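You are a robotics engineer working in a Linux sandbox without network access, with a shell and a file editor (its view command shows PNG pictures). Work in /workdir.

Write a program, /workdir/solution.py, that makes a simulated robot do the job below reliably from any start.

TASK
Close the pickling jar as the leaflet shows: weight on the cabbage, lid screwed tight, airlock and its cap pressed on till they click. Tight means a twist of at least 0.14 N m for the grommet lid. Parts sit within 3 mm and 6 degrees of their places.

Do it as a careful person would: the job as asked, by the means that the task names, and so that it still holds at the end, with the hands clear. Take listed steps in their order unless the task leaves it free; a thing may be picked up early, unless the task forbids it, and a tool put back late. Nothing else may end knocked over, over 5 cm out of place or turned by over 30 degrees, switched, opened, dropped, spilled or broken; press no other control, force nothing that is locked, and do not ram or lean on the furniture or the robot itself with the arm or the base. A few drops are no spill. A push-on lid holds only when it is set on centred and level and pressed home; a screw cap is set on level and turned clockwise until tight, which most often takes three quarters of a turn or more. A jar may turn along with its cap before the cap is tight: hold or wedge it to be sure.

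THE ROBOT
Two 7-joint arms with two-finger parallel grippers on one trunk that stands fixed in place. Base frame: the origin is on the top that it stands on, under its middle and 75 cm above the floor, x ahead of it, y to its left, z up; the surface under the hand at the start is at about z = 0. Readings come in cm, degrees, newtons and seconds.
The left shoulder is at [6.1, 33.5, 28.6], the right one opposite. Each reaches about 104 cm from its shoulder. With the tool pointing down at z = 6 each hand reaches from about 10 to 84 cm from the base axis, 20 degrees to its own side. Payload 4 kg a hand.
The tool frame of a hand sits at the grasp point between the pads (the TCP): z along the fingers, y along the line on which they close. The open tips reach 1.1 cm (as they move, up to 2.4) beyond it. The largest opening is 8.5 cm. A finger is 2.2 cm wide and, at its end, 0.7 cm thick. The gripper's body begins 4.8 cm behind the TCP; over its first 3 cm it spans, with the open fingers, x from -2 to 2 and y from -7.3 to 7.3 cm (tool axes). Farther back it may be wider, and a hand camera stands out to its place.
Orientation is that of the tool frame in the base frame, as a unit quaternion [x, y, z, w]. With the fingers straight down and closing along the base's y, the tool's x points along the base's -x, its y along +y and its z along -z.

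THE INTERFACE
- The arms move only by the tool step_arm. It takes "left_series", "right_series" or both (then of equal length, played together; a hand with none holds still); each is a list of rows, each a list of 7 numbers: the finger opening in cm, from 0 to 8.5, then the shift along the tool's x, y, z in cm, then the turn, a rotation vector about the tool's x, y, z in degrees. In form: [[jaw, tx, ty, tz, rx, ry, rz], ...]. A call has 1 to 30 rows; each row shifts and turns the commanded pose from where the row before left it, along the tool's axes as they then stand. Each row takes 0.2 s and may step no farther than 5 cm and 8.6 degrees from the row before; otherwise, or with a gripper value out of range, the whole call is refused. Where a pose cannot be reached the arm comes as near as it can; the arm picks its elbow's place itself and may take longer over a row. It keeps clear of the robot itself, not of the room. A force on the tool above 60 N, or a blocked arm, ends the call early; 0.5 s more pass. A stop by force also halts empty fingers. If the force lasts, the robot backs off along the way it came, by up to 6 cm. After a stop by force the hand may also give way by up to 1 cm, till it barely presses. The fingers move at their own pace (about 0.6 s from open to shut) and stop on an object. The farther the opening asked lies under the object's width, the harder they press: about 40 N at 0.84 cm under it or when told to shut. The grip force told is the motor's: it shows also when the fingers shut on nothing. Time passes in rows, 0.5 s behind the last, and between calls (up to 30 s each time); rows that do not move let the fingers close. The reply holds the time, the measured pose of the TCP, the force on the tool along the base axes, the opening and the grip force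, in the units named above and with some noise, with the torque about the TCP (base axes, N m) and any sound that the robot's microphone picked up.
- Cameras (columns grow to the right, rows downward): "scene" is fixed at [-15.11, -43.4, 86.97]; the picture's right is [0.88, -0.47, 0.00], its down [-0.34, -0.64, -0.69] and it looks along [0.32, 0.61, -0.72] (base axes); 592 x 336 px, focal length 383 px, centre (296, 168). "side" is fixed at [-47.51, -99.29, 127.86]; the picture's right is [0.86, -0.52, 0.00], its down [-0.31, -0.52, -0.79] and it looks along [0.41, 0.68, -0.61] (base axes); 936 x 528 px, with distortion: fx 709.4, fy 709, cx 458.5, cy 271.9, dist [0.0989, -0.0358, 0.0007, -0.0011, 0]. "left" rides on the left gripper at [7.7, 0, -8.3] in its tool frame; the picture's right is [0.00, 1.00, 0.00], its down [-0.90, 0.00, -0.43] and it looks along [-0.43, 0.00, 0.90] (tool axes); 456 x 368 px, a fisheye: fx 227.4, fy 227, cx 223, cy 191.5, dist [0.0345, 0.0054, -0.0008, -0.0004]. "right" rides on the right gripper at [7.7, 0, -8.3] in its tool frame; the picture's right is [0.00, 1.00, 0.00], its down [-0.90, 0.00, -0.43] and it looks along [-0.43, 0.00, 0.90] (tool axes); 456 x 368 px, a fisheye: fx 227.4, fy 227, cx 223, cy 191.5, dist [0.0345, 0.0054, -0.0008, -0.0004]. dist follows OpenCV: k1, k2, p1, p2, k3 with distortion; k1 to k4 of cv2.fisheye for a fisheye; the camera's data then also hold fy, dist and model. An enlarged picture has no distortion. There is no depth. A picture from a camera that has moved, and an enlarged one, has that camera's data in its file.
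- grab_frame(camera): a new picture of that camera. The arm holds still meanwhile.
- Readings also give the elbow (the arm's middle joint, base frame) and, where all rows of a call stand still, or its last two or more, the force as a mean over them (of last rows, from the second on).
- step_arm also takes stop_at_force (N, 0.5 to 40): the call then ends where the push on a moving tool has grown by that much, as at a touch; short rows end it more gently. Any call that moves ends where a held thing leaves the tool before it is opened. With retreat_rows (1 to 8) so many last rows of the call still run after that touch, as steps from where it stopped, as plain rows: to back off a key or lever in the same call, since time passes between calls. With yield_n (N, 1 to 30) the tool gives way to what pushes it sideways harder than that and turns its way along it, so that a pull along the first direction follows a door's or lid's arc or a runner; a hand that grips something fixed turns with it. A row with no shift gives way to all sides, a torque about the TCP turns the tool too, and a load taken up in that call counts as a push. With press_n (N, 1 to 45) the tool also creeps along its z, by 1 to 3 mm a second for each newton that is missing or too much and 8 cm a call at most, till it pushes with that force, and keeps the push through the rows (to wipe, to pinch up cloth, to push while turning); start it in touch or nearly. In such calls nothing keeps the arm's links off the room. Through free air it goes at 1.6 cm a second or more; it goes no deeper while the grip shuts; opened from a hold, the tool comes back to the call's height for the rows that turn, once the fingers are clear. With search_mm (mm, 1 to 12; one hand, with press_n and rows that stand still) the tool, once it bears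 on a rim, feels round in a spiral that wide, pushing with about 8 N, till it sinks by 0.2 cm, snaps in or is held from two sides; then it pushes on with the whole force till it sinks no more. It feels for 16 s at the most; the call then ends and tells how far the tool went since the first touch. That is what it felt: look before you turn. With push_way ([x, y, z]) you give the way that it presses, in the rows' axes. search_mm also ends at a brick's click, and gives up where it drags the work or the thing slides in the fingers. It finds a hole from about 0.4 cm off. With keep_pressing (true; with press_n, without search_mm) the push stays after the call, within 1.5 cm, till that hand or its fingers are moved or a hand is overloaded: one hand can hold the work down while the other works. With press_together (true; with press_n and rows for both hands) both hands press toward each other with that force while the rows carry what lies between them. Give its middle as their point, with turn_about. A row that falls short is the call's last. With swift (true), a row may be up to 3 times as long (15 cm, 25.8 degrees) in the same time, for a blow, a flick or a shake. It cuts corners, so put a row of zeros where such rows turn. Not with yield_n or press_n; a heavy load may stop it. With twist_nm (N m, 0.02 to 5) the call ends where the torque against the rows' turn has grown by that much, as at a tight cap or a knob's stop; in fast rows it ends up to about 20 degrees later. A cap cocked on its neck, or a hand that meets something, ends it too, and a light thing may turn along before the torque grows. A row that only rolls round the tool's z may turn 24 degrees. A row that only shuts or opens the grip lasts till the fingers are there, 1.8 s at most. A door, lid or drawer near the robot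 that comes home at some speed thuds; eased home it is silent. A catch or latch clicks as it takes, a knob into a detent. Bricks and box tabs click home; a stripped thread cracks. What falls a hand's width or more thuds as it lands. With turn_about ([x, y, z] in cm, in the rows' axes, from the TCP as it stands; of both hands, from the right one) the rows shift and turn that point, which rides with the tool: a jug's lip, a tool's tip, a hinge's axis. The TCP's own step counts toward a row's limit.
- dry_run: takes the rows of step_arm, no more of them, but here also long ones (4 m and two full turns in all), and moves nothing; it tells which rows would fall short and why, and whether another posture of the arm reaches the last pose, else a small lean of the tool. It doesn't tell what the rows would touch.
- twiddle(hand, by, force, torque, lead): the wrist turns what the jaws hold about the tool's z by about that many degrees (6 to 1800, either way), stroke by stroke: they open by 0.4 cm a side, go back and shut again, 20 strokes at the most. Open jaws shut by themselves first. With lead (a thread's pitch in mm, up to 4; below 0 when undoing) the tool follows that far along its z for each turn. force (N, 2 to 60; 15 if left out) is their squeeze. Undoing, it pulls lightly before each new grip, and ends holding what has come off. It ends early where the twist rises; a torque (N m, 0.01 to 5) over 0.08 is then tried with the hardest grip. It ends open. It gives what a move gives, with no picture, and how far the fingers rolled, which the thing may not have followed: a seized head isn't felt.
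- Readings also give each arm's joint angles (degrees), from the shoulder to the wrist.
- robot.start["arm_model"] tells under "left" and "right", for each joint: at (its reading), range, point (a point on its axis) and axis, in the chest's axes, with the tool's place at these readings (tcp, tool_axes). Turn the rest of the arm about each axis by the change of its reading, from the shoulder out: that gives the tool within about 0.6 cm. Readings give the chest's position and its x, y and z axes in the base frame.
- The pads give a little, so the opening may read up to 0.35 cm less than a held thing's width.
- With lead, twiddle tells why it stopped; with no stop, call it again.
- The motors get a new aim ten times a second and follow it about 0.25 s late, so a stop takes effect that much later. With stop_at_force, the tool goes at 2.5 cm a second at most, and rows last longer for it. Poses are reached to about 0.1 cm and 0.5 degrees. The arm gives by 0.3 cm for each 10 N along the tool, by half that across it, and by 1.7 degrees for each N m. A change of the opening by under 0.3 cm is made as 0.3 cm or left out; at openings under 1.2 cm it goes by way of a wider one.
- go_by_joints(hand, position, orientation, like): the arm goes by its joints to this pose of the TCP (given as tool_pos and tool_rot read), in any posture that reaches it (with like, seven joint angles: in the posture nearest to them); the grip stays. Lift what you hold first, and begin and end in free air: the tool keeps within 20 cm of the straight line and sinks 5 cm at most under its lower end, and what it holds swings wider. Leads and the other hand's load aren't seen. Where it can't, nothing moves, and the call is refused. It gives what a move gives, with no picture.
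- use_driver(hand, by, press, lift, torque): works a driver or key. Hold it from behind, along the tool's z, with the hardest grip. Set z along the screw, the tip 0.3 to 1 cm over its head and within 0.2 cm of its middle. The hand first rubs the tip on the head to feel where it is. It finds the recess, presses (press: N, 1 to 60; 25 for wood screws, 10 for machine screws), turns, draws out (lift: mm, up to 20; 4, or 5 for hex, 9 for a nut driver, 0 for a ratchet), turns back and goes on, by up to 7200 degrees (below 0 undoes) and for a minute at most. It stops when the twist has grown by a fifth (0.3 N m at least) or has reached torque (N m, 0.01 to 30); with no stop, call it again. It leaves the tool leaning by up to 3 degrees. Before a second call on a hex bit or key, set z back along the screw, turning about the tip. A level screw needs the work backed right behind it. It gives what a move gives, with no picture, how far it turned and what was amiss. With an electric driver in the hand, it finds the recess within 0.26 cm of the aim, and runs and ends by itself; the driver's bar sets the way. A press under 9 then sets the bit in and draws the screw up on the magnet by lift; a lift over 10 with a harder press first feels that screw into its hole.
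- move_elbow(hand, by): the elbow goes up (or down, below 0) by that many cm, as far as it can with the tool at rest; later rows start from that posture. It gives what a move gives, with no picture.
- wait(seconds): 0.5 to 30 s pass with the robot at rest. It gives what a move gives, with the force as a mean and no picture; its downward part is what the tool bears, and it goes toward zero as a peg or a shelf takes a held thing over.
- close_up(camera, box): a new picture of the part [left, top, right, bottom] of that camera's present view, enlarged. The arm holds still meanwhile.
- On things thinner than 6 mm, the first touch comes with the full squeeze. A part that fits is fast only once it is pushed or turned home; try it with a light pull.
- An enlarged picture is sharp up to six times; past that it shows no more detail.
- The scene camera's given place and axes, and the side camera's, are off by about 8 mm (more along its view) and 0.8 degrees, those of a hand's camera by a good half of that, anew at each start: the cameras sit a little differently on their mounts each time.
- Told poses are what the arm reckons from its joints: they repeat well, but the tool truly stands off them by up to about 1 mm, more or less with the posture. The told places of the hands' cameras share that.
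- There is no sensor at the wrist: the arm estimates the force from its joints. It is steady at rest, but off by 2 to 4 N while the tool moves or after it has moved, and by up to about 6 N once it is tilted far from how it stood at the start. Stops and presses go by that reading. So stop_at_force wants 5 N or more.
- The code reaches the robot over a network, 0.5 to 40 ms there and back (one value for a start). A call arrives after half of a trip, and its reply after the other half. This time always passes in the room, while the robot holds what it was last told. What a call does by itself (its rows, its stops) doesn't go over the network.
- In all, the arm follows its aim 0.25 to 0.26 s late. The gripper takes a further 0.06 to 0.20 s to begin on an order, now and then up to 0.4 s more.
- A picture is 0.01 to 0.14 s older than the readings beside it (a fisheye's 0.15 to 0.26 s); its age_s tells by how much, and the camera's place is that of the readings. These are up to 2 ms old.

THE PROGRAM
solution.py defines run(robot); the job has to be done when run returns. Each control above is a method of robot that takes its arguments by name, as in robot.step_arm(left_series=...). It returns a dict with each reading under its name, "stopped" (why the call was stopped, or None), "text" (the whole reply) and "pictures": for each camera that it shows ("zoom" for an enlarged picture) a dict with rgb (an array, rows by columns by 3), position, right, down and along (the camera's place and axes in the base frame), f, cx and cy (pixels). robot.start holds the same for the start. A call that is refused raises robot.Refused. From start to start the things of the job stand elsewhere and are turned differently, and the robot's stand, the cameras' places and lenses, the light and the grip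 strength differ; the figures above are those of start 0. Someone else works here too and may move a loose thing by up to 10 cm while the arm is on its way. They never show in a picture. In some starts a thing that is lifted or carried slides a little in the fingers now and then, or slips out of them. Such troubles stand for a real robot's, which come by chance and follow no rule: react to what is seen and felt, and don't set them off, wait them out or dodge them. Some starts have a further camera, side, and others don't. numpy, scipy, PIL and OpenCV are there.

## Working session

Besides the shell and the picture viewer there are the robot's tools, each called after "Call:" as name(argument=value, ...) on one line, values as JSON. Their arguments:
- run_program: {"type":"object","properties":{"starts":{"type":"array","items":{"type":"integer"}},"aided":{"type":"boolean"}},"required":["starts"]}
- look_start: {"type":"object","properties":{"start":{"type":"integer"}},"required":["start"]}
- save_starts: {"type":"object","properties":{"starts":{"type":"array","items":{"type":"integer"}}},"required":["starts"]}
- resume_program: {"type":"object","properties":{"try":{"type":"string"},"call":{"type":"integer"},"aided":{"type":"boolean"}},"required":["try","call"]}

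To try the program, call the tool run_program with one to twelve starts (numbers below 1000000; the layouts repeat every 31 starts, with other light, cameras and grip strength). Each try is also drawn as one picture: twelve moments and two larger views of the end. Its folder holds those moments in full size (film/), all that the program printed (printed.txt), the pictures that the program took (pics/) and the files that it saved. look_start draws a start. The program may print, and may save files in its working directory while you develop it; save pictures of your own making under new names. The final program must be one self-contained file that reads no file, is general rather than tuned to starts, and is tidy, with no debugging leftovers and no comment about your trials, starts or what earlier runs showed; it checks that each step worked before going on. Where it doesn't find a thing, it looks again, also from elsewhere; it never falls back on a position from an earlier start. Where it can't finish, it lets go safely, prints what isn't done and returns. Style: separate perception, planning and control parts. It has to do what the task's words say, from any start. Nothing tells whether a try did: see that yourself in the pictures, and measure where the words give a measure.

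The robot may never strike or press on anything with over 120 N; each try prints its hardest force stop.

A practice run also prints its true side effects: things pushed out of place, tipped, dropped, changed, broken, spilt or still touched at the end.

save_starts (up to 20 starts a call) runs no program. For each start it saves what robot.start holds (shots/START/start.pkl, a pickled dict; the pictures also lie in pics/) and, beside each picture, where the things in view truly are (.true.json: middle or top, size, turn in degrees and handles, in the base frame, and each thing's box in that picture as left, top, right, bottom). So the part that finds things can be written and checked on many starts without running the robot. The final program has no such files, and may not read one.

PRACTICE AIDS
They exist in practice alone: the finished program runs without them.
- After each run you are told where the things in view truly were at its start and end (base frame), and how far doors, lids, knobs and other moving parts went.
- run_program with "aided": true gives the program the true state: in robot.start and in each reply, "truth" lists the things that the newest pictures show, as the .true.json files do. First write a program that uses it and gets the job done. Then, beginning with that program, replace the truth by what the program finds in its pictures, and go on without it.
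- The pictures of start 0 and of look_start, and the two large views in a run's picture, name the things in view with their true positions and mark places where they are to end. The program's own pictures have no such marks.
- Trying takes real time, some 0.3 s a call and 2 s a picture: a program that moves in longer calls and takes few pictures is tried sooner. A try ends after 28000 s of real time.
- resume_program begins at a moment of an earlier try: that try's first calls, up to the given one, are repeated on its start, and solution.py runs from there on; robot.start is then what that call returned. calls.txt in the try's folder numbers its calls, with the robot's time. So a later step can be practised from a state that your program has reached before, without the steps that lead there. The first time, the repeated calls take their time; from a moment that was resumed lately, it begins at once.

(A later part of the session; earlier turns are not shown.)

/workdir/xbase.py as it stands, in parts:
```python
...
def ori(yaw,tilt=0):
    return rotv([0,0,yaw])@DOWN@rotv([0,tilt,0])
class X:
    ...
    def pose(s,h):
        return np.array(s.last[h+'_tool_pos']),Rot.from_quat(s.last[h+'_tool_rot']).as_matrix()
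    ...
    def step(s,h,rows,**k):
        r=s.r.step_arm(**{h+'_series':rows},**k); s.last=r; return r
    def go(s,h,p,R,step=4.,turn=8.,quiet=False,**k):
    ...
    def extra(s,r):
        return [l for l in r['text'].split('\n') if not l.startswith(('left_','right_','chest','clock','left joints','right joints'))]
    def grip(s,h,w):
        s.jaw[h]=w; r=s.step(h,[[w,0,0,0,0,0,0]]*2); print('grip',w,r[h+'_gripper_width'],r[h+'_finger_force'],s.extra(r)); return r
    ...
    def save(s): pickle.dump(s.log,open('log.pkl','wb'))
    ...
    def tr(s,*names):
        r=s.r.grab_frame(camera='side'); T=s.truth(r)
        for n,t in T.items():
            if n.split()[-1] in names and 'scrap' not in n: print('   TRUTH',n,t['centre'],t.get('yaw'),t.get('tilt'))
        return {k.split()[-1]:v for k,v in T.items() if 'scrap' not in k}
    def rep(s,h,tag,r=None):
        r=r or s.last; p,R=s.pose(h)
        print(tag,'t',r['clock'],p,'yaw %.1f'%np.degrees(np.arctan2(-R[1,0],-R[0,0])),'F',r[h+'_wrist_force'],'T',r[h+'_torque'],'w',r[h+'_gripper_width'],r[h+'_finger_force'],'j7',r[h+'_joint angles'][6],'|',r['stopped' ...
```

Call:
run_program(starts=[0], aided=true)

```text
start 0: the program ran to its end; ended at 65 s after 50 calls; force stops 0; side effects: pk lid is still touched; picture: runs/006_start0/film.png
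truly, at the start (base frame, cm): pickling jar middle [22.0, 2.0, 7.8], turned -90.0 degrees; pickle weight middle [35.1, 20.9, 2.9], turned 92.0 degrees; float bell middle [12.7, 4.8, 3.7], turned -115.0 degrees; grommet lid middle [23.8, 18.2, 2.9], turned -10.0 degrees; airlock cup middle [12.6, 16.4, 2.8], turned -85.0 degrees; vent cap middle [22.2, -21.1, 2.1], turned 43.0 degrees; nutcracker lever middle [40.8, 60.0, 19.6], turned to -95.0 degrees (shut -95.0, open 0.0); pickling leaflet middle [50.5, 3.0, 13.3], turned -90.0 degrees; pickling board middle [25.5, 3.0, 2.1], turned -90.0 degrees; masa ball middle [50.1, 29.9, 3.3]; pastry dough middle [57.1, 44.0, 3.3]; pastry board middle [57.0, 40.0, 0.8], turned 180.0 degrees; masa ball middle [59.1, 28.9, 3.3]; butter churn crank middle [72.0, 63.1, 23.7], turned to -0.0 degrees (shut 0.0, open 360.0); scrap cup middle [55.0, 59.5, 3.0], turned 180.0 degrees; bean jug middle [47.0, -27.1, 4.3], turned -90.0 degrees
truly, at the end (base frame, cm): pickling jar middle [22.0, 1.9, 7.8], turned -90.0 degrees; pickle weight middle [22.0, 2.0, 12.1], turned 92.0 degrees; float bell middle [12.7, 4.8, 3.7], turned -115.0 degrees; grommet lid middle [22.0, 1.9, 15.4], turned 50.0 degrees; airlock cup middle [12.6, 16.4, 2.8], turned -85.0 degrees; vent cap middle [22.2, -21.1, 2.1], turned 43.0 degrees; pickling board middle [25.5, 3.0, 2.1], turned -90.0 degrees; pickling leaflet middle [50.5, 3.0, 13.3], turned -90.0 degrees; bean jug middle [47.0, -27.1, 4.3], turned -90.0 degrees; masa ball middle [50.1, 29.9, 3.3]
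truly, parts that move: nutcracker lever turns from -95 (shut) to 0 (open) degrees: -95 at the start, -95 to -95 on the way, -95 at the end; butter churn crank turns from 0 (shut) to 360 (open) degrees: -0 at the start, -0 to -0 on the way, -0 at the end
2] T [-0.31, -0.06, 0.06] w 4.44 38.5 j7 -58.7 | stopped in row 13 (left hand): the force on the tool changed by as much as was asked; the commanded pose now lies on the row's line, as far along as the tool got ["stopped in row 13 (left hand): the force on the tool changed by as much as was asked; the commanded pose now lies on the row's line, as far along as the tool got"]
   TRUTH grommet lid [22.0, 2.0, 15.7] -10.0 0
turn t 50.5 [21.86  1.98 17.89] yaw 140.1 F [-3.5, 3.5, 6.3] T [-0.33, -0.05, 0.01] w 4.44 37.5 j7 -30.9 | None []
   TRUTH pickling jar [22.0, 2.0, 7.8] -90.0 0
   TRUTH grommet lid [22.0, 2.0, 15.7] -40.0 0
turn t 52.1 [21.92  2.   17.87] yaw 110.4 F [-2.1, 2.9, 9.2] T [0.18, -0.12, -0.05] w 4.44 38.0 j7 -3.9 | None []
   TRUTH pickling jar [22.0, 2.0, 7.8] -90.0 0
   TRUTH grommet lid [22.0, 2.0, 15.6] -69.0 0
turn t 53.7 [22.    2.02 17.82] yaw 80.4 F [-1.0, 3.1, 8.2] T [0.05, -0.24, -0.05] w 4.44 38.0 j7 23.1 | None []
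   TRUTH pickling jar [22.0, 2.0, 7.8] -90.0 0
   TRUTH grommet lid [22.0, 2.0, 15.6] -99.0 0
turn t 55.3 [22.04  1.99 17.78] yaw 50.2 F [-0.2, 4.1, 10.8] T [-0.09, 0.29, -0.1] w 4.44 38.6 j7 49.1 | None []
   TRUTH pickling jar [22.0, 2.0, 7.8] -90.0 0
   TRUTH grommet lid [22.0, 1.9, 15.6] -130.0 0
turn t 56.9 [22.07  1.95 17.75] yaw 20.1 F [1.0, 2.1, 9.8] T [0.06, 0.11, -0.08] w 4.44 38.4 j7 74.4 | None []
   TRUTH pickling jar [22.0, 1.9, 7.8] -90.0 0
   TRUTH grommet lid [22.0, 1.9, 15.5] -160.0 0
turn t 58.5 [22.09  1.87 17.75] yaw -9.6 F [1.4, 1.4, 7.5] T [-0.11, 0.03, -0.15] w 4.44 37.9 j7 98.6 | None []
   TRUTH pickling jar [22.0, 1.9, 7.8] -90.0 0
   TRUTH grommet lid [22.0, 1.9, 15.5] 171.0 0
turn t 60.1 [22.06  1.82 17.72] yaw -39.8 F [-1.0, 0.7, 7.1] T [-0.34, 0.07, 0.12] w 4.44 38.2 j7 122.2 | None []
   TRUTH pickling jar [22.0, 1.9, 7.8] -90.0 0
   TRUTH grommet lid [22.0, 1.9, 15.5] 140.0 0
turn t 61.7 [22.01  1.79 17.66] yaw -69.6 F [-0.7, 1.5, 3.7] T [-0.34, 0.01, -0.1] w 4.44 38.4 j7 145.0 | None []
   TRUTH pickling jar [22.0, 1.9, 7.8] -90.0 0
   TRUTH grommet lid [22.0, 1.9, 15.4] 111.0 0
turn t 63.3 [21.93  1.79 17.64] yaw -99.7 F [2.3, 0.1, 9.9] T [-0.07, 0.63, -0.2] w 4.44 38.1 j7 168.2 | None []
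   TRUTH pickling jar [22.0, 1.9, 7.8] -90.0 0
   TRUTH grommet lid [22.0, 1.9, 15.4] 80.0 0
turn t 64.9 [21.87  1.82 17.62] yaw -129.9 F [-2.6, -2.3, 6.7] T [0.23, -0.23, -0.02] w 4.44 38.3 j7 176.6 | None []
   TRUTH pickling jar [22.0, 1.9, 7.8] -90.0 0
   TRUTH grommet lid [22.0, 1.9, 15.4] 50.0 0
```

```bash
cd /workdir; cut -c1-330 runs/006_start0/printed.txt | grep -v '^go'
```

```text
jump left [35.1 20.9 22. ] err [-0.03  0.    0.01] [-0.06  0.1  -0.26] dq [-2.16  0.07 -2.   -0.15  0.19  0.17 -0.16] [ 23.   7.  -0. 116.   0.  56.  97.] dt 13.8 None []
grip 4 4.05 0.1 []
grip 1.0 1.79 31.0 []
   TRUTH pickle weight [22.0, 2.0, 12.7] 92.0 0
down t 28.5 [22.06  1.97 14.53] yaw 59.7 F [-0.9, 0.2, -0.7] T [-0.06, -0.13, 0.0] w 1.79 30.9 j7 50.8 | stopped in row 11 (left hand): the force on the tool changed by as much as was asked; the commanded pose now lies on the row's line, as far along as the tool got ["stopped in row 11 (left hand): the force on the tool changed 
   TRUTH pickle weight [22.0, 2.0, 12.1] 92.0 0
grip 3.0 2.99 0.0 []
   TRUTH pickling jar [22.0, 2.0, 7.8] -90.0 0
   TRUTH pickle weight [22.0, 2.0, 12.1] 92.0 0
jump left [23.8 18.2 22. ] err [-0.01 -0.01  0.02] [-0.23  0.02  0.1 ] dq [-2.84 -0.02 -2.3  -0.06 -0.29 -0.02  0.91] [ 40.  -4.   0. 128.  -0.  56. -30.] dt 5.1 None []
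grip 6.5 6.49 0.0 []
grip 3.4 4.44 38.3 []
   TRUTH grommet lid [22.1, 2.0, 16.8] -10.0 0
down t 48.9 [21.81  1.94 17.92] yaw 170.0 F [-0.8, 1.6, 0.2] T [-0.31, -0.06, 0.06] w 4.44 38.5 j7 -58.7 | stopped in row 13 (left hand): the force on the tool changed by as much as was asked; the commanded pose now lies on the row's line, as far along as the tool got ["stopped in row 13 (left hand): the force on the tool change
   TRUTH grommet lid [22.0, 2.0, 15.7] -10.0 0
turn t 50.5 [21.86  1.98 17.89] yaw 140.1 F [-3.5, 3.5, 6.3] T [-0.33, -0.05, 0.01] w 4.44 37.5 j7 -30.9 | None []
   TRUTH pickling jar [22.0, 2.0, 7.8] -90.0 0
   TRUTH grommet lid [22.0, 2.0, 15.7] -40.0 0
turn t 52.1 [21.92  2.   17.87] yaw 110.4 F [-2.1, 2.9, 9.2] T [0.18, -0.12, -0.05] w 4.44 38.0 j7 -3.9 | None []
   TRUTH pickling jar [22.0, 2.0, 7.8] -90.0 0
   TRUTH grommet lid [22.0, 2.0, 15.6] -69.0 0
turn t 53.7 [22.    2.02 17.82] yaw 80.4 F [-1.0, 3.1, 8.2] T [0.05, -0.24, -0.05] w 4.44 38.0 j7 23.1 | None []
   TRUTH pickling jar [22.0, 2.0, 7.8] -90.0 0
   TRUTH grommet lid [22.0, 2.0, 15.6] -99.0 0
turn t 55.3 [22.04  1.99 17.78] yaw 50.2 F [-0.2, 4.1, 10.8] T [-0.09, 0.29, -0.1] w 4.44 38.6 j7 49.1 | None []
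   TRUTH pickling jar [22.0, 2.0, 7.8] -90.0 0
   TRUTH grommet lid [22.0, 1.9, 15.6] -130.0 0
turn t 56.9 [22.07  1.95 17.75] yaw 20.1 F [1.0, 2.1, 9.8] T [0.06, 0.11, -0.08] w 4.44 38.4 j7 74.4 | None []
   TRUTH pickling jar [22.0, 1.9, 7.8] -90.0 0
   TRUTH grommet lid [22.0, 1.9, 15.5] -160.0 0
turn t 58.5 [22.09  1.87 17.75] yaw -9.6 F [1.4, 1.4, 7.5] T [-0.11, 0.03, -0.15] w 4.44 37.9 j7 98.6 | None []
   TRUTH pickling jar [22.0, 1.9, 7.8] -90.0 0
   TRUTH grommet lid [22.0, 1.9, 15.5] 171.0 0
turn t 60.1 [22.06  1.82 17.72] yaw -39.8 F [-1.0, 0.7, 7.1] T [-0.34, 0.07, 0.12] w 4.44 38.2 j7 122.2 | None []
   TRUTH pickling jar [22.0, 1.9, 7.8] -90.0 0
   TRUTH grommet lid [22.0, 1.9, 15.5] 140.0 0
turn t 61.7 [22.01  1.79 17.66] yaw -69.6 F [-0.7, 1.5, 3.7] T [-0.34, 0.01, -0.1] w 4.44 38.4 j7 145.0 | None []
   TRUTH pickling jar [22.0, 1.9, 7.8] -90.0 0
   TRUTH grommet lid [22.0, 1.9, 15.4] 111.0 0
turn t 63.3 [21.93  1.79 17.64] yaw -99.7 F [2.3, 0.1, 9.9] T [-0.07, 0.63, -0.2] w 4.44 38.1 j7 168.2 | None []
   TRUTH pickling jar [22.0, 1.9, 7.8] -90.0 0
   TRUTH grommet lid [22.0, 1.9, 15.4] 80.0 0
turn t 64.9 [21.87  1.82 17.62] yaw -129.9 F [-2.6, -2.3, 6.7] T [0.23, -0.23, -0.02] w 4.44 38.3 j7 176.6 | None []
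   TRUTH pickling jar [22.0, 1.9, 7.8] -90.0 0
   TRUTH grommet lid [22.0, 1.9, 15.4] 50.0 0
```

```bash
cd /workdir; tail -3 runs/006_start0/calls.txt; sed -i 's/r\[.stopped.\],s.extra(r))$/(r["stopped"] or "")[:60],[e[:260] for e in s.extra(r) if e!=r["stopped"]])/' xbase.py; cat > e1.py <<'E'
def run(robot):
    x=X(robot); h='left'; x.last=robot.wait(seconds=.5); x.rep(h,'start')
    x.grip(h,6.0); p,R=x.pose(h); x.last=robot.wait(seconds=1); x.rep(h,'open')
    x.go(h,[22,1.95,17.6],ori(30),quiet=True); x.go(h,[22,1.95,17.6],ori(100),quiet=True)
    x.last=robot.wait(seconds=1); x.rep(h,'open')
    x.grip(h,3.4); x.last=robot.wait(seconds=1); x.rep(h,'shut')
    for i in range(22):
        x.step(h,[[3.4,0,0,0,0,0,2]]*4+[[3.4,0,0,0,0,0,0]]*4,press_n=10); x.rep(h,'turn'); T=x.tr(); print('      ',T['lid']['yaw'],T['lid']['centre'],T['jar']['yaw'],T['jar']['centre'])
        if x.last['stopped'] or T['jar']['yaw']<-110: break
    x.save()
E
cat kin.py xbase.py e1.py > solution.py
```

```text
48 63.3 s grab_frame
49 64.9 s step_arm
50 64.9 s grab_frame
```

Call:
resume_program(try="006_start0", call=50, aided=true)

```text
start 0: the program ran to its end; ended at 129 s after 52 calls; force stops 0; side effects: pk lid is still touched; picture: runs/007_start0/film.png
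truly, at the start (base frame, cm): pickling jar middle [22.0, 2.0, 7.8], turned -90.0 degrees; pickle weight middle [35.1, 20.9, 2.9], turned 92.0 degrees; float bell middle [12.7, 4.8, 3.7], turned -115.0 degrees; grommet lid middle [23.8, 18.2, 2.9], turned -10.0 degrees; airlock cup middle [12.6, 16.4, 2.8], turned -85.0 degrees; vent cap middle [22.2, -21.1, 2.1], turned 43.0 degrees; nutcracker lever middle [40.8, 60.0, 19.6], turned to -95.0 degrees (shut -95.0, open 0.0); pickling leaflet middle [50.5, 3.0, 13.3], turned -90.0 degrees; pickling board middle [25.5, 3.0, 2.1], turned -90.0 degrees; masa ball middle [50.1, 29.9, 3.3]; pastry dough middle [57.1, 44.0, 3.3]; pastry board middle [57.0, 40.0, 0.8], turned 180.0 degrees; masa ball middle [59.1, 28.9, 3.3]; butter churn crank middle [72.0, 63.1, 23.7], turned to -0.0 degrees (shut 0.0, open 360.0); scrap cup middle [55.0, 59.5, 3.0], turned 180.0 degrees; bean jug middle [47.0, -27.1, 4.3], turned -90.0 degrees
truly, at the end (base frame, cm): pickling jar middle [22.0, 1.9, 7.8], turned -90.0 degrees; pickle weight middle [22.1, 1.9, 12.1], turned 91.0 degrees; float bell middle [12.7, 4.8, 3.7], turned -115.0 degrees; grommet lid middle [22.0, 1.9, 15.2], turned -126.0 degrees; airlock cup middle [12.6, 16.4, 2.8], turned -85.0 degrees; vent cap middle [22.2, -21.1, 2.1], turned 43.0 degrees; pickling board middle [25.5, 3.0, 2.1], turned -90.0 degrees; pickling leaflet middle [50.5, 3.0, 13.3], turned -90.0 degrees; bean jug middle [47.0, -27.1, 4.3], turned -90.0 degrees; masa ball middle [50.1, 29.9, 3.3]
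truly, parts that move: nutcracker lever turns from -95 (shut) to 0 (open) degrees: -95 at the start, -95 to -95 on the way, -95 at the end; butter churn crank turns from 0 (shut) to 360 (open) degrees: -0 at the start, -0 to -0 on the way, -0 at the end
.3] -90.0 [22.0, 1.9, 7.8]
turn t 98.0 [22.02  1.9  17.5 ] yaw 35.6 F [0.0, -0.3, 8.6] T [0.2, -0.12, 0.02] w 4.55 40.2 j7 39.0 |  []
       -14.0 [22.0, 1.9, 15.3] -90.0 [22.0, 1.9, 7.8]
turn t 100.2 [22.02  1.89 17.49] yaw 28.0 F [0.6, 0.4, 8.7] T [-0.16, -0.14, 0.01] w 4.55 40.1 j7 45.0 |  []
       -21.0 [22.0, 1.9, 15.3] -90.0 [22.0, 1.9, 7.8]
turn t 102.4 [22.02  1.88 17.48] yaw 19.7 F [-1.1, 1.5, 10.9] T [0.33, -0.06, 0.12] w 4.55 39.8 j7 51.5 |  []
       -30.0 [22.0, 1.9, 15.3] -90.0 [22.0, 1.9, 7.8]
turn t 104.6 [22.    1.86 17.48] yaw 11.9 F [2.0, -0.1, 8.2] T [0.05, 0.23, -0.01] w 4.55 40.1 j7 57.7 |  []
       -38.0 [22.0, 1.9, 15.3] -90.0 [22.0, 1.9, 7.8]
turn t 106.8 [22.    1.85 17.47] yaw 3.6 F [0.8, 1.0, 11.5] T [0.09, -0.04, -0.01] w 4.55 40.1 j7 64.2 |  []
       -46.0 [22.0, 1.9, 15.3] -90.0 [22.0, 1.9, 7.8]
turn t 109.0 [22.    1.86 17.46] yaw -4.4 F [-0.5, 2.1, 8.6] T [-0.32, -0.1, -0.06] w 4.55 40.1 j7 70.6 |  []
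       -54.0 [22.0, 1.9, 15.3] -90.0 [22.0, 1.9, 7.8]
turn t 111.2 [21.99  1.86 17.45] yaw -12.3 F [-0.9, 1.3, 11.8] T [-0.18, -0.28, -0.01] w 4.55 40.3 j7 77.0 |  []
       -62.0 [22.0, 1.9, 15.2] -90.0 [22.0, 1.9, 7.8]
turn t 113.4 [21.99  1.86 17.44] yaw -20.3 F [-0.5, 0.4, 10.0] T [-0.29, 0.04, -0.09] w 4.55 40.4 j7 83.5 |  []
       -70.0 [22.0, 1.9, 15.2] -90.0 [22.0, 1.9, 7.8]
turn t 115.6 [21.99  1.85 17.43] yaw -28.5 F [2.0, -0.7, 9.4] T [0.04, 0.3, 0.01] w 4.55 39.7 j7 90.3 |  []
       -78.0 [22.0, 1.9, 15.2] -90.0 [22.0, 1.9, 7.8]
turn t 117.8 [22.    1.85 17.43] yaw -36.3 F [-1.2, -0.1, 11.3] T [0.0, -0.1, -0.04] w 4.55 39.4 j7 96.9 |  []
       -86.0 [22.0, 1.9, 15.2] -90.0 [22.0, 1.9, 7.8]
turn t 120.0 [22.    1.85 17.42] yaw -44.4 F [-1.9, 0.5, 11.1] T [0.24, 0.11, 0.06] w 4.55 39.8 j7 103.6 |  []
       -94.0 [22.0, 1.9, 15.2] -90.0 [22.0, 1.9, 7.8]
turn t 122.2 [22.    1.85 17.41] yaw -52.4 F [-2.4, 0.5, 11.2] T [-0.11, -0.22, 0.06] w 4.55 39.7 j7 110.3 |  []
       -102.0 [22.0, 1.9, 15.2] -90.0 [22.0, 1.9, 7.8]
turn t 124.4 [22.    1.85 17.4 ] yaw -60.2 F [-2.1, 1.3, 8.7] T [-0.08, -0.03, 0.02] w 4.55 40.3 j7 117.0 |  []
       -110.0 [22.0, 1.9, 15.2] -90.0 [22.0, 1.9, 7.8]
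turn t 126.6 [22.    1.85 17.39] yaw -68.2 F [-2.2, 1.0, 9.3] T [-0.18, 0.01, -0.16] w 4.55 40.2 j7 123.9 |  []
       -118.0 [22.0, 1.9, 15.2] -90.0 [22.0, 1.9, 7.8]
turn t 128.8 [21.99  1.84 17.38] yaw -76.4 F [-2.3, 2.6, 10.7] T [-0.38, 0.03, -0.08] w 4.55 39.6 j7 131.0 |  []
       -126.0 [22.0, 1.9, 15.2] -90.0 [22.0, 1.9, 7.8]
```

```bash
cd /workdir; tail -1 runs/007_start0/calls.txt; cat > e1.py <<'E'
def run(robot):
    x=X(robot); h='left'; x.last=robot.wait(seconds=.5)
    x.grip(h,6.0); p,R=x.pose(h)
    x.go(h,[22,1.93,17.35],ori(30),quiet=True); x.go(h,[22,1.93,17.35],ori(120),quiet=True)
    x.grip(h,3.4); x.last=robot.wait(seconds=1); x.rep(h,'shut')
    for i in range(40):
        r=x.step(h,[[3.4,0,0,0,0,0,1.25]]*4+[[3.4,0,0,0,0,0,0]]*4,press_n=10); T=x.tr(); p,R=x.pose(h)
        print('%.1f'%np.degrees(np.arctan2(-R[1,0],-R[0,0])),p[2],r[h+'_torque'][2],r[h+'_gripper_width'],'lid',T['lid']['yaw'],T['lid']['centre'][2],'jar',T['jar']['yaw'],T['jar']['centre'][:2],x.extra(r))
        if x.last['stopped'] or T['jar']['yaw']<-110: break
    x.save()
E
cat kin.py xbase.py e1.py > solution.py
```

```text
102 128.9 s grab_frame
```

Call:
resume_program(try="007_start0", call=102, aided=true)

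```text
start 0: the program ran to its end; ended at 209 s after 68 calls; force stops 0; side effects: pk lid is still touched; picture: runs/008_start0/film.png
truly, at the start (base frame, cm): pickling jar middle [22.0, 2.0, 7.8], turned -90.0 degrees; pickle weight middle [35.1, 20.9, 2.9], turned 92.0 degrees; float bell middle [12.7, 4.8, 3.7], turned -115.0 degrees; grommet lid middle [23.8, 18.2, 2.9], turned -10.0 degrees; airlock cup middle [12.6, 16.4, 2.8], turned -85.0 degrees; vent cap middle [22.2, -21.1, 2.1], turned 43.0 degrees; nutcracker lever middle [40.8, 60.0, 19.6], turned to -95.0 degrees (shut -95.0, open 0.0); pickling leaflet middle [50.5, 3.0, 13.3], turned -90.0 degrees; pickling board middle [25.5, 3.0, 2.1], turned -90.0 degrees; masa ball middle [50.1, 29.9, 3.3]; pastry dough middle [57.1, 44.0, 3.3]; pastry board middle [57.0, 40.0, 0.8], turned 180.0 degrees; masa ball middle [59.1, 28.9, 3.3]; butter churn crank middle [72.0, 63.1, 23.7], turned to -0.0 degrees (shut 0.0, open 360.0); scrap cup middle [55.0, 59.5, 3.0], turned 180.0 degrees; bean jug middle [47.0, -27.1, 4.3], turned -90.0 degrees
truly, at the end (base frame, cm): pickling jar middle [21.9, 2.0, 7.8], turned -113.0 degrees; pickle weight middle [22.0, 1.9, 12.1], turned 69.0 degrees; float bell middle [12.7, 4.8, 3.7], turned -115.0 degrees; grommet lid middle [21.9, 2.0, 15.1], turned 147.0 degrees; airlock cup middle [12.6, 16.4, 2.8], turned -85.0 degrees; vent cap middle [22.2, -21.1, 2.1], turned 43.0 degrees; pickling board middle [25.5, 3.0, 2.1], turned -90.0 degrees; pickling leaflet middle [50.5, 3.0, 13.3], turned -90.0 degrees; bean jug middle [47.0, -27.1, 4.3], turned -90.0 degrees; masa ball middle [50.1, 29.9, 3.3]
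truly, parts that move: nutcracker lever turns from -95 (shut) to 0 (open) degrees: -95 at the start, -95 to -95 on the way, -95 at the end; butter churn crank turns from 0 (shut) to 360 (open) degrees: -0 at the start, -0 to -0 on the way, -0 at the end
grip 6.0 6.07 0.0 []
grip 3.4 4.55 39.6 []
shut t 140.7 [21.96  1.92 17.44] yaw 119.5 F [-0.3, 0.8, -1.2] T [-0.21, -0.08, 0.0] w 4.55 40.1 j7 -24.5 |  []
115.1 17.43 0.02 4.55 lid -73.0 15.2 jar -90.0 [22.0, 1.9] []
109.8 17.43 0.01 4.55 lid -79.0 15.2 jar -90.0 [22.0, 1.9] []
105.0 17.42 0.13 4.55 lid -83.0 15.2 jar -90.0 [22.0, 1.9] []
99.8 17.42 0.05 4.55 lid -89.0 15.2 jar -90.0 [22.0, 1.9] []
94.9 17.41 0.08 4.55 lid -93.0 15.2 jar -90.0 [22.0, 1.9] []
89.8 17.38 -0.04 4.55 lid -99.0 15.2 jar -90.0 [22.0, 1.9] []
85.1 17.37 0.03 4.55 lid -103.0 15.2 jar -90.0 [22.0, 1.9] []
79.7 17.37 0.06 4.55 lid -109.0 15.2 jar -90.0 [22.0, 1.9] []
75.0 17.36 0.03 4.55 lid -113.0 15.2 jar -90.0 [22.0, 1.9] []
69.8 17.36 -0.14 4.55 lid -119.0 15.2 jar -90.0 [22.0, 1.9] []
64.8 17.35 0.04 4.55 lid -124.0 15.2 jar -90.0 [22.0, 1.9] []
59.9 17.34 0.08 4.55 lid -128.0 15.2 jar -90.0 [22.0, 1.9] []
55.0 17.34 0.1 4.55 lid -133.0 15.2 jar -90.0 [22.0, 1.9] []
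50.1 17.34 -0.08 4.55 lid -138.0 15.2 jar -90.0 [22.0, 1.9] []
45.0 17.34 -0.02 4.55 lid -143.0 15.2 jar -90.0 [22.0, 1.9] []
40.1 17.33 -0.12 4.55 lid -148.0 15.1 jar -90.0 [22.0, 1.9] []
35.2 17.33 -0.17 4.55 lid -153.0 15.1 jar -90.0 [22.0, 1.9] []
30.0 17.32 -0.12 4.55 lid -158.0 15.1 jar -90.0 [22.0, 1.9] []
25.1 17.31 -0.06 4.55 lid -163.0 15.1 jar -90.0 [22.0, 1.8] []
20.0 17.31 0.22 4.55 lid -168.0 15.1 jar -90.0 [22.0, 1.8] []
15.2 17.29 0.29 4.55 lid -173.0 15.1 jar -91.0 [22.0, 1.8] []
10.4 17.28 0.13 4.55 lid -177.0 15.1 jar -91.0 [22.0, 1.8] []
5.6 17.28 0.25 4.55 lid 178.0 15.1 jar -91.0 [22.0, 1.8] []
0.1 17.25 0.1 4.55 lid 173.0 15.1 jar -91.0 [22.0, 1.8] []
-4.8 17.23 0.01 4.53 lid 170.0 15.1 jar -91.0 [22.0, 1.9] []
-9.2 17.18 0.37 4.49 lid 169.0 15.1 jar -91.0 [22.0, 1.9] []
-13.9 17.15 0.57 4.44 lid 166.0 15.1 jar -94.0 [22.0, 1.8] []
-18.6 17.15 0.49 4.44 lid 162.0 15.1 jar -98.0 [22.0, 1.8] []
-23.8 17.14 0.59 4.44 lid 157.0 15.1 jar -103.0 [22.0, 1.9] []
-29.2 17.14 0.4 4.44 lid 152.0 15.1 jar -109.0 [22.0, 1.8] []
-33.6 17.14 0.4 4.44 lid 147.0 15.1 jar -113.0 [21.9, 2.0] []
```

```bash
cd /workdir; cat > e1.py <<'E'
def run(robot):
    x=X(robot); h='left'; x.last=robot.wait(seconds=.5); x.tr('lid')
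    x.grip(h,6.0); p,R=x.pose(h); x.tr('lid')
    for y in (-40,0,30,70,120):
        x.go(h,[22,1.93,17.35],ori(y)); x.tr('lid')
    x.grip(h,3.4); x.last=robot.wait(seconds=1); x.rep(h,'shut'); x.tr('lid')
    for i in range(3):
        r=robot.twiddle(hand=h,by=360,force=20,torque=.25,lead=4); x.last=r; x.rep(h,'tw'); print(r['text'][-500:]); x.tr('lid','jar')
    x.save()
E
cat kin.py xbase.py e1.py > solution.py
```

```text
(no output)
```

Call:
resume_program(try="007_start0", call=102, aided=true)

```text
start 0: the program ran to its end; ended at 187 s after 23 calls; force stops 0; side effects: none; picture: runs/009_start0/film.png
truly, at the start (base frame, cm): pickling jar middle [22.0, 2.0, 7.8], turned -90.0 degrees; pickle weight middle [35.1, 20.9, 2.9], turned 92.0 degrees; float bell middle [12.7, 4.8, 3.7], turned -115.0 degrees; grommet lid middle [23.8, 18.2, 2.9], turned -10.0 degrees; airlock cup middle [12.6, 16.4, 2.8], turned -85.0 degrees; vent cap middle [22.2, -21.1, 2.1], turned 43.0 degrees; nutcracker lever middle [40.8, 60.0, 19.6], turned to -95.0 degrees (shut -95.0, open 0.0); pickling leaflet middle [50.5, 3.0, 13.3], turned -90.0 degrees; pickling board middle [25.5, 3.0, 2.1], turned -90.0 degrees; masa ball middle [50.1, 29.9, 3.3]; pastry dough middle [57.1, 44.0, 3.3]; pastry board middle [57.0, 40.0, 0.8], turned 180.0 degrees; masa ball middle [59.1, 28.9, 3.3]; butter churn crank middle [72.0, 63.1, 23.7], turned to -0.0 degrees (shut 0.0, open 360.0); scrap cup middle [55.0, 59.5, 3.0], turned 180.0 degrees; bean jug middle [47.0, -27.1, 4.3], turned -90.0 degrees
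truly, at the end (base frame, cm): pickling jar middle [22.1, 2.1, 7.8], turned 128.0 degrees; pickle weight middle [22.1, 2.1, 12.1], turned -51.0 degrees; float bell middle [12.7, 4.8, 3.7], turned -115.0 degrees; grommet lid middle [22.1, 2.1, 15.1], turned 29.0 degrees; airlock cup middle [12.6, 16.4, 2.8], turned -85.0 degrees; vent cap middle [22.2, -21.1, 2.1], turned 43.0 degrees; pickling board middle [25.5, 3.0, 2.1], turned -90.0 degrees; pickling leaflet middle [50.5, 3.0, 13.3], turned -90.0 degrees; bean jug middle [47.0, -27.1, 4.3], turned -90.0 degrees; masa ball middle [50.1, 29.9, 3.3]
truly, parts that move: nutcracker lever turns from -95 (shut) to 0 (open) degrees: -95 at the start, -95 to -95 on the way, -95 at the end; butter churn crank turns from 0 (shut) to 360 (open) degrees: -0 at the start, -0 to -0 on the way, -0 at the end
T [-0.03, 0.07, 0.02] w 6.81 0.1 j7 94.7 | the twist at the wrist rose to the torque asked for ['fingers rolled: 201.0', 'strokes: 3', 'stopped: the twist at the wrist rose to the torque asked for']
9.9, 40.0]
right_tool_rot: [0.0, 1.0, 0.0, 0.0]
right_wrist_force: [-0.7, 0.3, 0.2]
right_mean force: [-0.77, 0.21, 0.16]
right_torque: [-0.05, -0.07, -0.09]
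right_gripper_width: 8.51
right_finger_force: 0.0
right_joint angles: [20.3, -3.6, 13.3, 92.8, 0.8, 90.7, 173.0]
right_elbow: [3.91, -34.41, 70.61]
chest position: [0.01, -0.02, 28.59]
chest axes: [[1.0, 0.0, 0.0], [0.0, 1.0, 0.0], [0.0, 0.0, 1.0]]
fingers rolled: 201.0
strokes: 3
stopped: the twist at the wrist rose to the torque asked for
   TRUTH pickling jar [22.0, 2.0, 7.8] 144.0 0
   TRUTH grommet lid [22.0, 2.0, 15.1] 46.0 0
tw t 174.9 [22.05  2.01 17.21] yaw -35.9 F [0.3, 0.1, -0.5] T [-0.08, 0.06, 0.07] w 6.81 0.1 j7 100.8 | the twist at the wrist rose to the torque asked for ['fingers rolled: 2.0', 'strokes: 2', 'stopped: the twist at the wrist rose to the torque asked for']
-29.9, 40.0]
right_tool_rot: [0.0, 1.0, 0.0, 0.0]
right_wrist_force: [-0.7, 0.2, 0.2]
right_mean force: [-0.72, 0.19, 0.22]
right_torque: [-0.04, -0.07, -0.09]
right_gripper_width: 8.51
right_finger_force: 0.0
right_joint angles: [20.3, -3.6, 13.3, 92.8, 0.8, 90.7, 173.0]
right_elbow: [3.91, -34.41, 70.61]
chest position: [0.01, -0.02, 28.59]
chest axes: [[1.0, 0.0, 0.0], [0.0, 1.0, 0.0], [0.0, 0.0, 1.0]]
fingers rolled: 2.0
strokes: 2
stopped: the twist at the wrist rose to the torque asked for
   TRUTH pickling jar [22.1, 2.1, 7.8] 136.0 0
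   TRUTH grommet lid [22.1, 2.1, 15.1] 37.0 0
tw t 186.9 [22.09  2.02 17.2 ] yaw -43.9 F [-1.0, -0.3, 0.2] T [-0.04, -0.12, -0.09] w 6.76 0.0 j7 107.6 | the twist at the wrist rose to the torque asked for ['fingers rolled: 1.0', 'strokes: 2', 'stopped: the twist at the wrist rose to the torque asked for']
 -29.9, 40.0]
right_tool_rot: [0.0, 1.0, 0.0, 0.0]
right_wrist_force: [-0.7, 0.2, 0.3]
right_mean force: [-0.77, 0.19, 0.28]
right_torque: [-0.03, -0.07, -0.1]
right_gripper_width: 8.51
right_finger_force: 0.0
right_joint angles: [20.3, -3.6, 13.3, 92.8, 0.8, 90.7, 173.0]
right_elbow: [3.91, -34.41, 70.61]
chest position: [0.01, -0.02, 28.59]
chest axes: [[1.0, 0.0, 0.0], [0.0, 1.0, 0.0], [0.0, 0.0, 1.0]]
fingers rolled: 1.0
strokes: 2
stopped: the twist at the wrist rose to the torque asked for
   TRUTH pickling jar [22.1, 2.1, 7.8] 128.0 0
   TRUTH grommet lid [22.1, 2.1, 15.1] 29.0 0
```

```bash
cd /workdir; head -22 runs/009_start0/printed.txt | cut -c1-420
```

```text
   TRUTH grommet lid [22.0, 1.9, 15.2] -126.0 0
grip 6.0 6.07 0.0 []
   TRUTH grommet lid [22.0, 1.9, 15.2] -126.0 0
go left [22.    1.93 17.35] err [ 0.    0.15 -0.48] [-0.25 -0.03 -0.12] None [11.1, 50.0, -89.2, 114.7, 52.9, 74.1, 99.9] F [-0.8, 1.0, -1.2] []
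   TRUTH grommet lid [22.0, 1.9, 15.2] -113.0 0
go left [22.    1.93 17.35] err [-0.02 -0.06  0.06] [-0.11  0.46  0.11] None [11.3, 41.4, -80.6, 113.8, 45.0, 66.2, 69.2] F [-0.6, -0.8, -2.7] []
   TRUTH grommet lid [22.0, 1.9, 15.2] -111.0 0
go left [22.    1.93 17.35] err [0.05 0.01 0.05] [ 0.06 -0.22 -0.27] None [13.0, 35.3, -73.3, 114.3, 39.5, 60.9, 45.0] F [-0.1, 0.6, -0.7] []
   TRUTH grommet lid [22.0, 1.9, 15.2] -111.0 0
go left [22.    1.93 17.35] err [-0.03 -0.06 -0.12] [-0.07  0.09 -0.05] None [18.0, 28.5, -61.7, 114.4, 30.7, 55.3, 14.9] F [-1.6, 0.1, -0.9] []
   TRUTH grommet lid [22.0, 1.9, 15.2] -111.0 0
go left [22.    1.93 17.35] err [0.01 0.05 0.04] [-0.21 -0.14  0.51] None [25.5, 22.9, -48.4, 114.5, 21.4, 51.9, -24.6] F [-0.2, -0.5, 0.9] []
   TRUTH grommet lid [22.0, 1.9, 15.2] -111.0 0
grip 3.4 4.55 39.8 []
shut t 142.9 [21.96  1.95 17.41] yaw 119.6 F [-2.6, -2.2, 0.8] T [0.09, -0.03, -0.06] w 4.55 39.5 j7 -24.7 |  []
   TRUTH grommet lid [22.0, 1.9, 15.2] -111.0 0
tw t 162.9 [22.04  1.92 17.2 ] yaw -28.5 F [-0.1, -0.7, 1.4] T [-0.03, 0.07, 0.02] w 6.81 0.1 j7 94.7 | the twist at the wrist rose to the torque asked for ['fingers rolled: 201.0', 'strokes: 3', 'stopped: the twist at the wrist rose to the torque asked for']
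9.9, 40.0]
right_tool_rot: [0.0, 1.0, 0.0, 0.0]
right_wrist_force: [-0.7, 0.3, 0.2]
right_mean force: [-0.77, 0.21, 0.16]
right_torque: [-0.05, -0.07, -0.09]
```

```bash
cd /workdir
tail -1 runs/009_start0/calls.txt; cat > e1.py <<'E'
def run(robot):
    x=X(robot); h='left'; x.last=robot.wait(seconds=.5); x.jaw[h]=6.8
    x.step(h,[[6.8,0,0,-.4,0,0,0]]);x.step(h,[[6.8,0,0,0,0,0,-8]]*8)
    x.grip(h,3.4); x.rep(h,'shut')
    x.step(h,[[3.4,0,0,0,0,0,-5]]*6); x.tr('lid','jar')
    for tw,rate,pn in ((.25,1,10),(.25,3,10),(.25,6,10),(.25,6,20),(.6,2,30),(1.5,2,44)):
        for i in range(3):
            r=x.step(h,[[3.4,0,0,0,0,0,rate]]*int(min(30,50/rate)),press_n=pn,twist_nm=tw); x.rep(h,f'turn {tw} {rate} {pn}')
            if r['stopped']: break
        for i in range(2):
            x.last=robot.wait(seconds=.5); print('   held',x.last[h+'_torque'],x.last[h+'_wrist_force'])
        x.tr('lid','jar')
        x.grip(h,6)
        for i in range(2):
            x.last=robot.wait(seconds=.5); print('   free',x.last[h+'_torque'],x.last[h+'_wrist_force'])
        x.rep(h,'free')
        p,R=x.pose(h); x.step(h,[[6,0,0,p[2]-17.6,0,0,0]])
        x.grip(h,3.4);x.step(h,[[3.4,0,0,0,0,0,-5]]*6); x.tr('lid','jar')
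    x.save()
E
cat kin.py xbase.py e1.py > solution.py
```

```text
125 186.9 s grab_frame
```

Call:
resume_program(try="009_start0", call=125, aided=true)

```text
start 0: the program ran to its end; ended at 275 s after 72 calls; force stops 0; side effects: pk lid is still touched; picture: runs/010_start0/film.png
truly, at the start (base frame, cm): pickling jar middle [22.0, 2.0, 7.8], turned -90.0 degrees; pickle weight middle [35.1, 20.9, 2.9], turned 92.0 degrees; float bell middle [12.7, 4.8, 3.7], turned -115.0 degrees; grommet lid middle [23.8, 18.2, 2.9], turned -10.0 degrees; airlock cup middle [12.6, 16.4, 2.8], turned -85.0 degrees; vent cap middle [22.2, -21.1, 2.1], turned 43.0 degrees; nutcracker lever middle [40.8, 60.0, 19.6], turned to -95.0 degrees (shut -95.0, open 0.0); pickling leaflet middle [50.5, 3.0, 13.3], turned -90.0 degrees; pickling board middle [25.5, 3.0, 2.1], turned -90.0 degrees; masa ball middle [50.1, 29.9, 3.3]; pastry dough middle [57.1, 44.0, 3.3]; pastry board middle [57.0, 40.0, 0.8], turned 180.0 degrees; masa ball middle [59.1, 28.9, 3.3]; butter churn crank middle [72.0, 63.1, 23.7], turned to -0.0 degrees (shut 0.0, open 360.0); scrap cup middle [55.0, 59.5, 3.0], turned 180.0 degrees; bean jug middle [47.0, -27.1, 4.3], turned -90.0 degrees
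truly, at the end (base frame, cm): pickling jar middle [22.3, 2.0, 7.8], turned 123.0 degrees; pickle weight middle [22.3, 2.0, 12.1], turned -55.0 degrees; float bell middle [12.7, 4.8, 3.7], turned -115.0 degrees; grommet lid middle [22.3, 2.0, 15.1], turned 51.0 degrees; airlock cup middle [12.6, 16.4, 2.8], turned -85.0 degrees; vent cap middle [22.2, -21.1, 2.1], turned 43.0 degrees; pickling board middle [25.5, 3.0, 2.1], turned -90.0 degrees; pickling leaflet middle [50.5, 3.0, 13.3], turned -90.0 degrees; bean jug middle [47.0, -27.1, 4.3], turned -90.0 degrees; masa ball middle [50.1, 29.9, 3.3]
truly, parts that move: nutcracker lever turns from -95 (shut) to 0 (open) degrees: -95 at the start, -95 to -95 on the way, -95 at the end; butter churn crank turns from 0 (shut) to 360 (open) degrees: -0 at the start, -0 to -0 on the way, -0 at the end
, 2.0, 7.8] 125.0 0
   TRUTH grommet lid [22.1, 2.0, 15.1] 37.0 0
grip 6 6.05 0.1 []
   free [-0.26, -0.13, 0.03] [-0.8, -0.1, -0.6]
   free [-0.25, -0.14, 0.03] [-0.8, -0.3, -0.6]
free t 231.6 [22.11  1.92 17.64] yaw 28.4 F [-0.8, -0.3, -0.6] T [-0.25, -0.14, 0.03] w 6.05 0.1 j7 53.2 |  []
grip 3.4 4.55 40.2 []
   TRUTH pickling jar [22.1, 2.0, 7.8] 125.0 0
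   TRUTH grommet lid [22.1, 2.0, 15.1] 68.0 0
turn 0.25 6 20 t 238.3 [22.08  1.94 17.5 ] yaw 16.3 F [-0.3, -0.7, 1.9] T [-0.03, -0.13, 0.08] w 4.55 40.1 j7 62.8 | stopped in row 8 (left hand): the torque grew by the amount  []
   held [-0.02, -0.14, 0.09] [-0.2, 0.1, 1.9]
   held [-0.01, -0.14, 0.1] [-0.3, 0.2, 1.9]
   TRUTH pickling jar [22.2, 2.0, 7.8] 126.0 0
   TRUTH grommet lid [22.2, 2.0, 15.1] 26.0 0
grip 6 6.07 0.1 []
   free [-0.1, -0.23, 0.12] [-1.3, -0.3, 1.1]
   free [-0.11, -0.22, 0.12] [-1.3, -0.2, 0.9]
free t 243.7 [22.08  1.94 17.5 ] yaw 16.3 F [-1.3, -0.2, 0.9] T [-0.11, -0.22, 0.12] w 6.07 0.1 j7 62.8 |  []
grip 3.4 4.55 40.0 []
   TRUTH pickling jar [22.2, 2.0, 7.8] 126.0 0
   TRUTH grommet lid [22.1, 2.0, 15.1] 56.0 0
turn 0.6 2 30 t 251.7 [22.08  1.94 17.13] yaw 18.1 F [-0.1, 2.3, 0.8] T [-0.48, -0.13, -0.09] w 4.55 39.6 j7 61.6 | stopped in row 17 (left hand): the torque grew by the amount []
   held [-0.46, -0.13, -0.1] [0.2, 2.7, 0.2]
   held [-0.45, -0.11, -0.1] [0.4, 2.9, 0.4]
   TRUTH pickling jar [22.2, 2.0, 7.8] 125.0 0
   TRUTH grommet lid [22.2, 2.0, 15.1] 26.0 0
grip 6 6.05 0.0 []
   free [-0.33, -0.03, -0.14] [-0.3, 1.2, -0.5]
   free [-0.31, -0.03, -0.14] [-0.3, 1.1, -0.5]
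free t 257.1 [22.08  1.94 17.13] yaw 18.1 F [-0.3, 1.1, -0.5] T [-0.31, -0.03, -0.14] w 6.05 0.1 j7 61.6 |  []
grip 3.4 4.55 39.8 []
   TRUTH pickling jar [22.2, 2.0, 7.8] 126.0 0
   TRUTH grommet lid [22.2, 2.0, 15.1] 56.0 0
turn 1.5 2 44 t 265.3 [22.11  1.92 17.12] yaw 19.3 F [1.8, 1.5, 2.8] T [0.08, 0.32, 0.08] w 4.53 38.5 j7 61.5 | stopped in row 18 (left hand): the torque grew by the amount []
   held [0.08, 0.31, 0.04] [2.0, 1.7, 3.2]
   held [0.07, 0.3, 0.01] [2.0, 1.7, 3.0]
   TRUTH pickling jar [22.3, 2.0, 7.8] 123.0 0
   TRUTH grommet lid [22.3, 2.0, 15.1] 24.0 0
grip 6 6.0 0.1 []
   free [-0.11, 0.04, -0.13] [0.3, -0.2, 0.7]
   free [-0.11, 0.05, -0.13] [0.3, -0.3, 0.7]
free t 270.6 [22.17  1.75 17.12] yaw 19.2 F [0.3, -0.3, 0.7] T [-0.11, 0.05, -0.13] w 6.0 0.0 j7 61.6 |  []
grip 3.4 4.53 39.7 []
   TRUTH pickling jar [22.3, 2.0, 7.8] 123.0 0
   TRUTH grommet lid [22.3, 2.0, 15.1] 51.0 0
```

```bash
cd /workdir; grep -v '^grip' runs/010_start0/printed.txt | cut -c1-200 | head -48
```

```text
shut t 192.2 [22.06  2.03 17.62] yaw 20.6 F [-2.4, 2.3, -0.3] T [0.0, -0.24, -0.15] w 4.55 40.3 j7 57.8 |  []
   TRUTH pickling jar [22.1, 2.1, 7.8] 128.0 0
   TRUTH grommet lid [22.1, 2.1, 15.1] 59.0 0
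turn 0.25 1 10 t 202.8 [22.05  2.01 17.62] yaw 21.1 F [-0.1, -0.3, -1.7] T [-0.03, -0.14, 0.03] w 4.55 40.2 j7 57.8 | stopped in row 30 (left hand): the torque grew by the amount []
   held [-0.02, -0.13, 0.03] [-0.3, -0.4, -1.8]
   held [-0.01, -0.14, 0.03] [-0.3, -0.4, -2.0]
   TRUTH pickling jar [22.1, 2.1, 7.8] 127.0 0
   TRUTH grommet lid [22.1, 2.1, 15.1] 30.0 0
   free [-0.02, -0.15, 0.01] [-0.5, -0.7, -2.2]
   free [-0.02, -0.14, 0.01] [-0.4, -0.7, -2.4]
free t 208.2 [22.05  2.01 17.62] yaw 21.1 F [-0.4, -0.7, -2.4] T [-0.02, -0.14, 0.01] w 6.05 0.0 j7 57.8 |  []
   TRUTH pickling jar [22.1, 2.1, 7.8] 127.0 0
   TRUTH grommet lid [22.1, 2.1, 15.1] 60.0 0
turn 0.25 3 10 t 215.3 [22.11  1.93 17.63] yaw 18.6 F [0.6, -1.6, 0.0] T [0.12, -0.02, -0.13] w 4.55 39.6 j7 60.2 | stopped in row 13 (left hand): the torque grew by the amount []
   held [0.12, -0.02, -0.11] [0.6, -1.9, -0.2]
   held [0.13, -0.01, -0.1] [0.6, -2.0, -0.1]
   TRUTH pickling jar [22.1, 2.0, 7.8] 125.0 0
   TRUTH grommet lid [22.1, 2.0, 15.1] 28.0 0
   free [0.15, 0.06, 0.0] [0.1, -0.8, -0.5]
   free [0.16, 0.06, 0.0] [0.1, -0.9, -0.5]
free t 220.7 [22.09  1.96 17.62] yaw 18.8 F [0.1, -0.9, -0.5] T [0.16, 0.06, 0.0] w 6.05 0.0 j7 60.1 |  []
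   TRUTH pickling jar [22.1, 2.0, 7.8] 125.0 0
   TRUTH grommet lid [22.1, 2.0, 15.1] 58.0 0
turn 0.25 6 10 t 226.1 [22.1   1.93 17.65] yaw 28.4 F [-0.3, -0.1, -0.4] T [-0.27, -0.1, -0.12] w 4.55 39.9 j7 53.2 | stopped in row 5 (left hand): the torque grew by the amount  []
   held [-0.26, -0.12, -0.12] [-0.5, 0.1, -0.1]
   held [-0.26, -0.12, -0.12] [-0.5, 0.1, -0.3]
   TRUTH pickling jar [22.1, 2.0, 7.8] 125.0 0
   TRUTH grommet lid [22.1, 2.0, 15.1] 37.0 0
   free [-0.26, -0.13, 0.03] [-0.8, -0.1, -0.6]
   free [-0.25, -0.14, 0.03] [-0.8, -0.3, -0.6]
free t 231.6 [22.11  1.92 17.64] yaw 28.4 F [-0.8, -0.3, -0.6] T [-0.25, -0.14, 0.03] w 6.05 0.1 j7 53.2 |  []
   TRUTH pickling jar [22.1, 2.0, 7.8] 125.0 0
   TRUTH grommet lid [22.1, 2.0, 15.1] 68.0 0
turn 0.25 6 20 t 238.3 [22.08  1.94 17.5 ] yaw 16.3 F [-0.3, -0.7, 1.9] T [-0.03, -0.13, 0.08] w 4.55 40.1 j7 62.8 | stopped in row 8 (left hand): the torque grew by the amount  []
   held [-0.02, -0.14, 0.09] [-0.2, 0.1, 1.9]
   held [-0.01, -0.14, 0.1] [-0.3, 0.2, 1.9]
   TRUTH pickling jar [22.2, 2.0, 7.8] 126.0 0
   TRUTH grommet lid [22.2, 2.0, 15.1] 26.0 0
   free [-0.1, -0.23, 0.12] [-1.3, -0.3, 1.1]
   free [-0.11, -0.22, 0.12] [-1.3, -0.2, 0.9]
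free t 243.7 [22.08  1.94 17.5 ] yaw 16.3 F [-1.3, -0.2, 0.9] T [-0.11, -0.22, 0.12] w 6.07 0.1 j7 62.8 |  []
   TRUTH pickling jar [22.2, 2.0, 7.8] 126.0 0
   TRUTH grommet lid [22.1, 2.0, 15.1] 56.0 0
turn 0.6 2 30 t 251.7 [22.08  1.94 17.13] yaw 18.1 F [-0.1, 2.3, 0.8] T [-0.48, -0.13, -0.09] w 4.55 39.6 j7 61.6 | stopped in row 17 (left hand): the torque grew by the amount []
   held [-0.46, -0.13, -0.1] [0.2, 2.7, 0.2]
   held [-0.45, -0.11, -0.1] [0.4, 2.9, 0.4]
   TRUTH pickling jar [22.2, 2.0, 7.8] 125.0 0
   TRUTH grommet lid [22.2, 2.0, 15.1] 26.0 0
```

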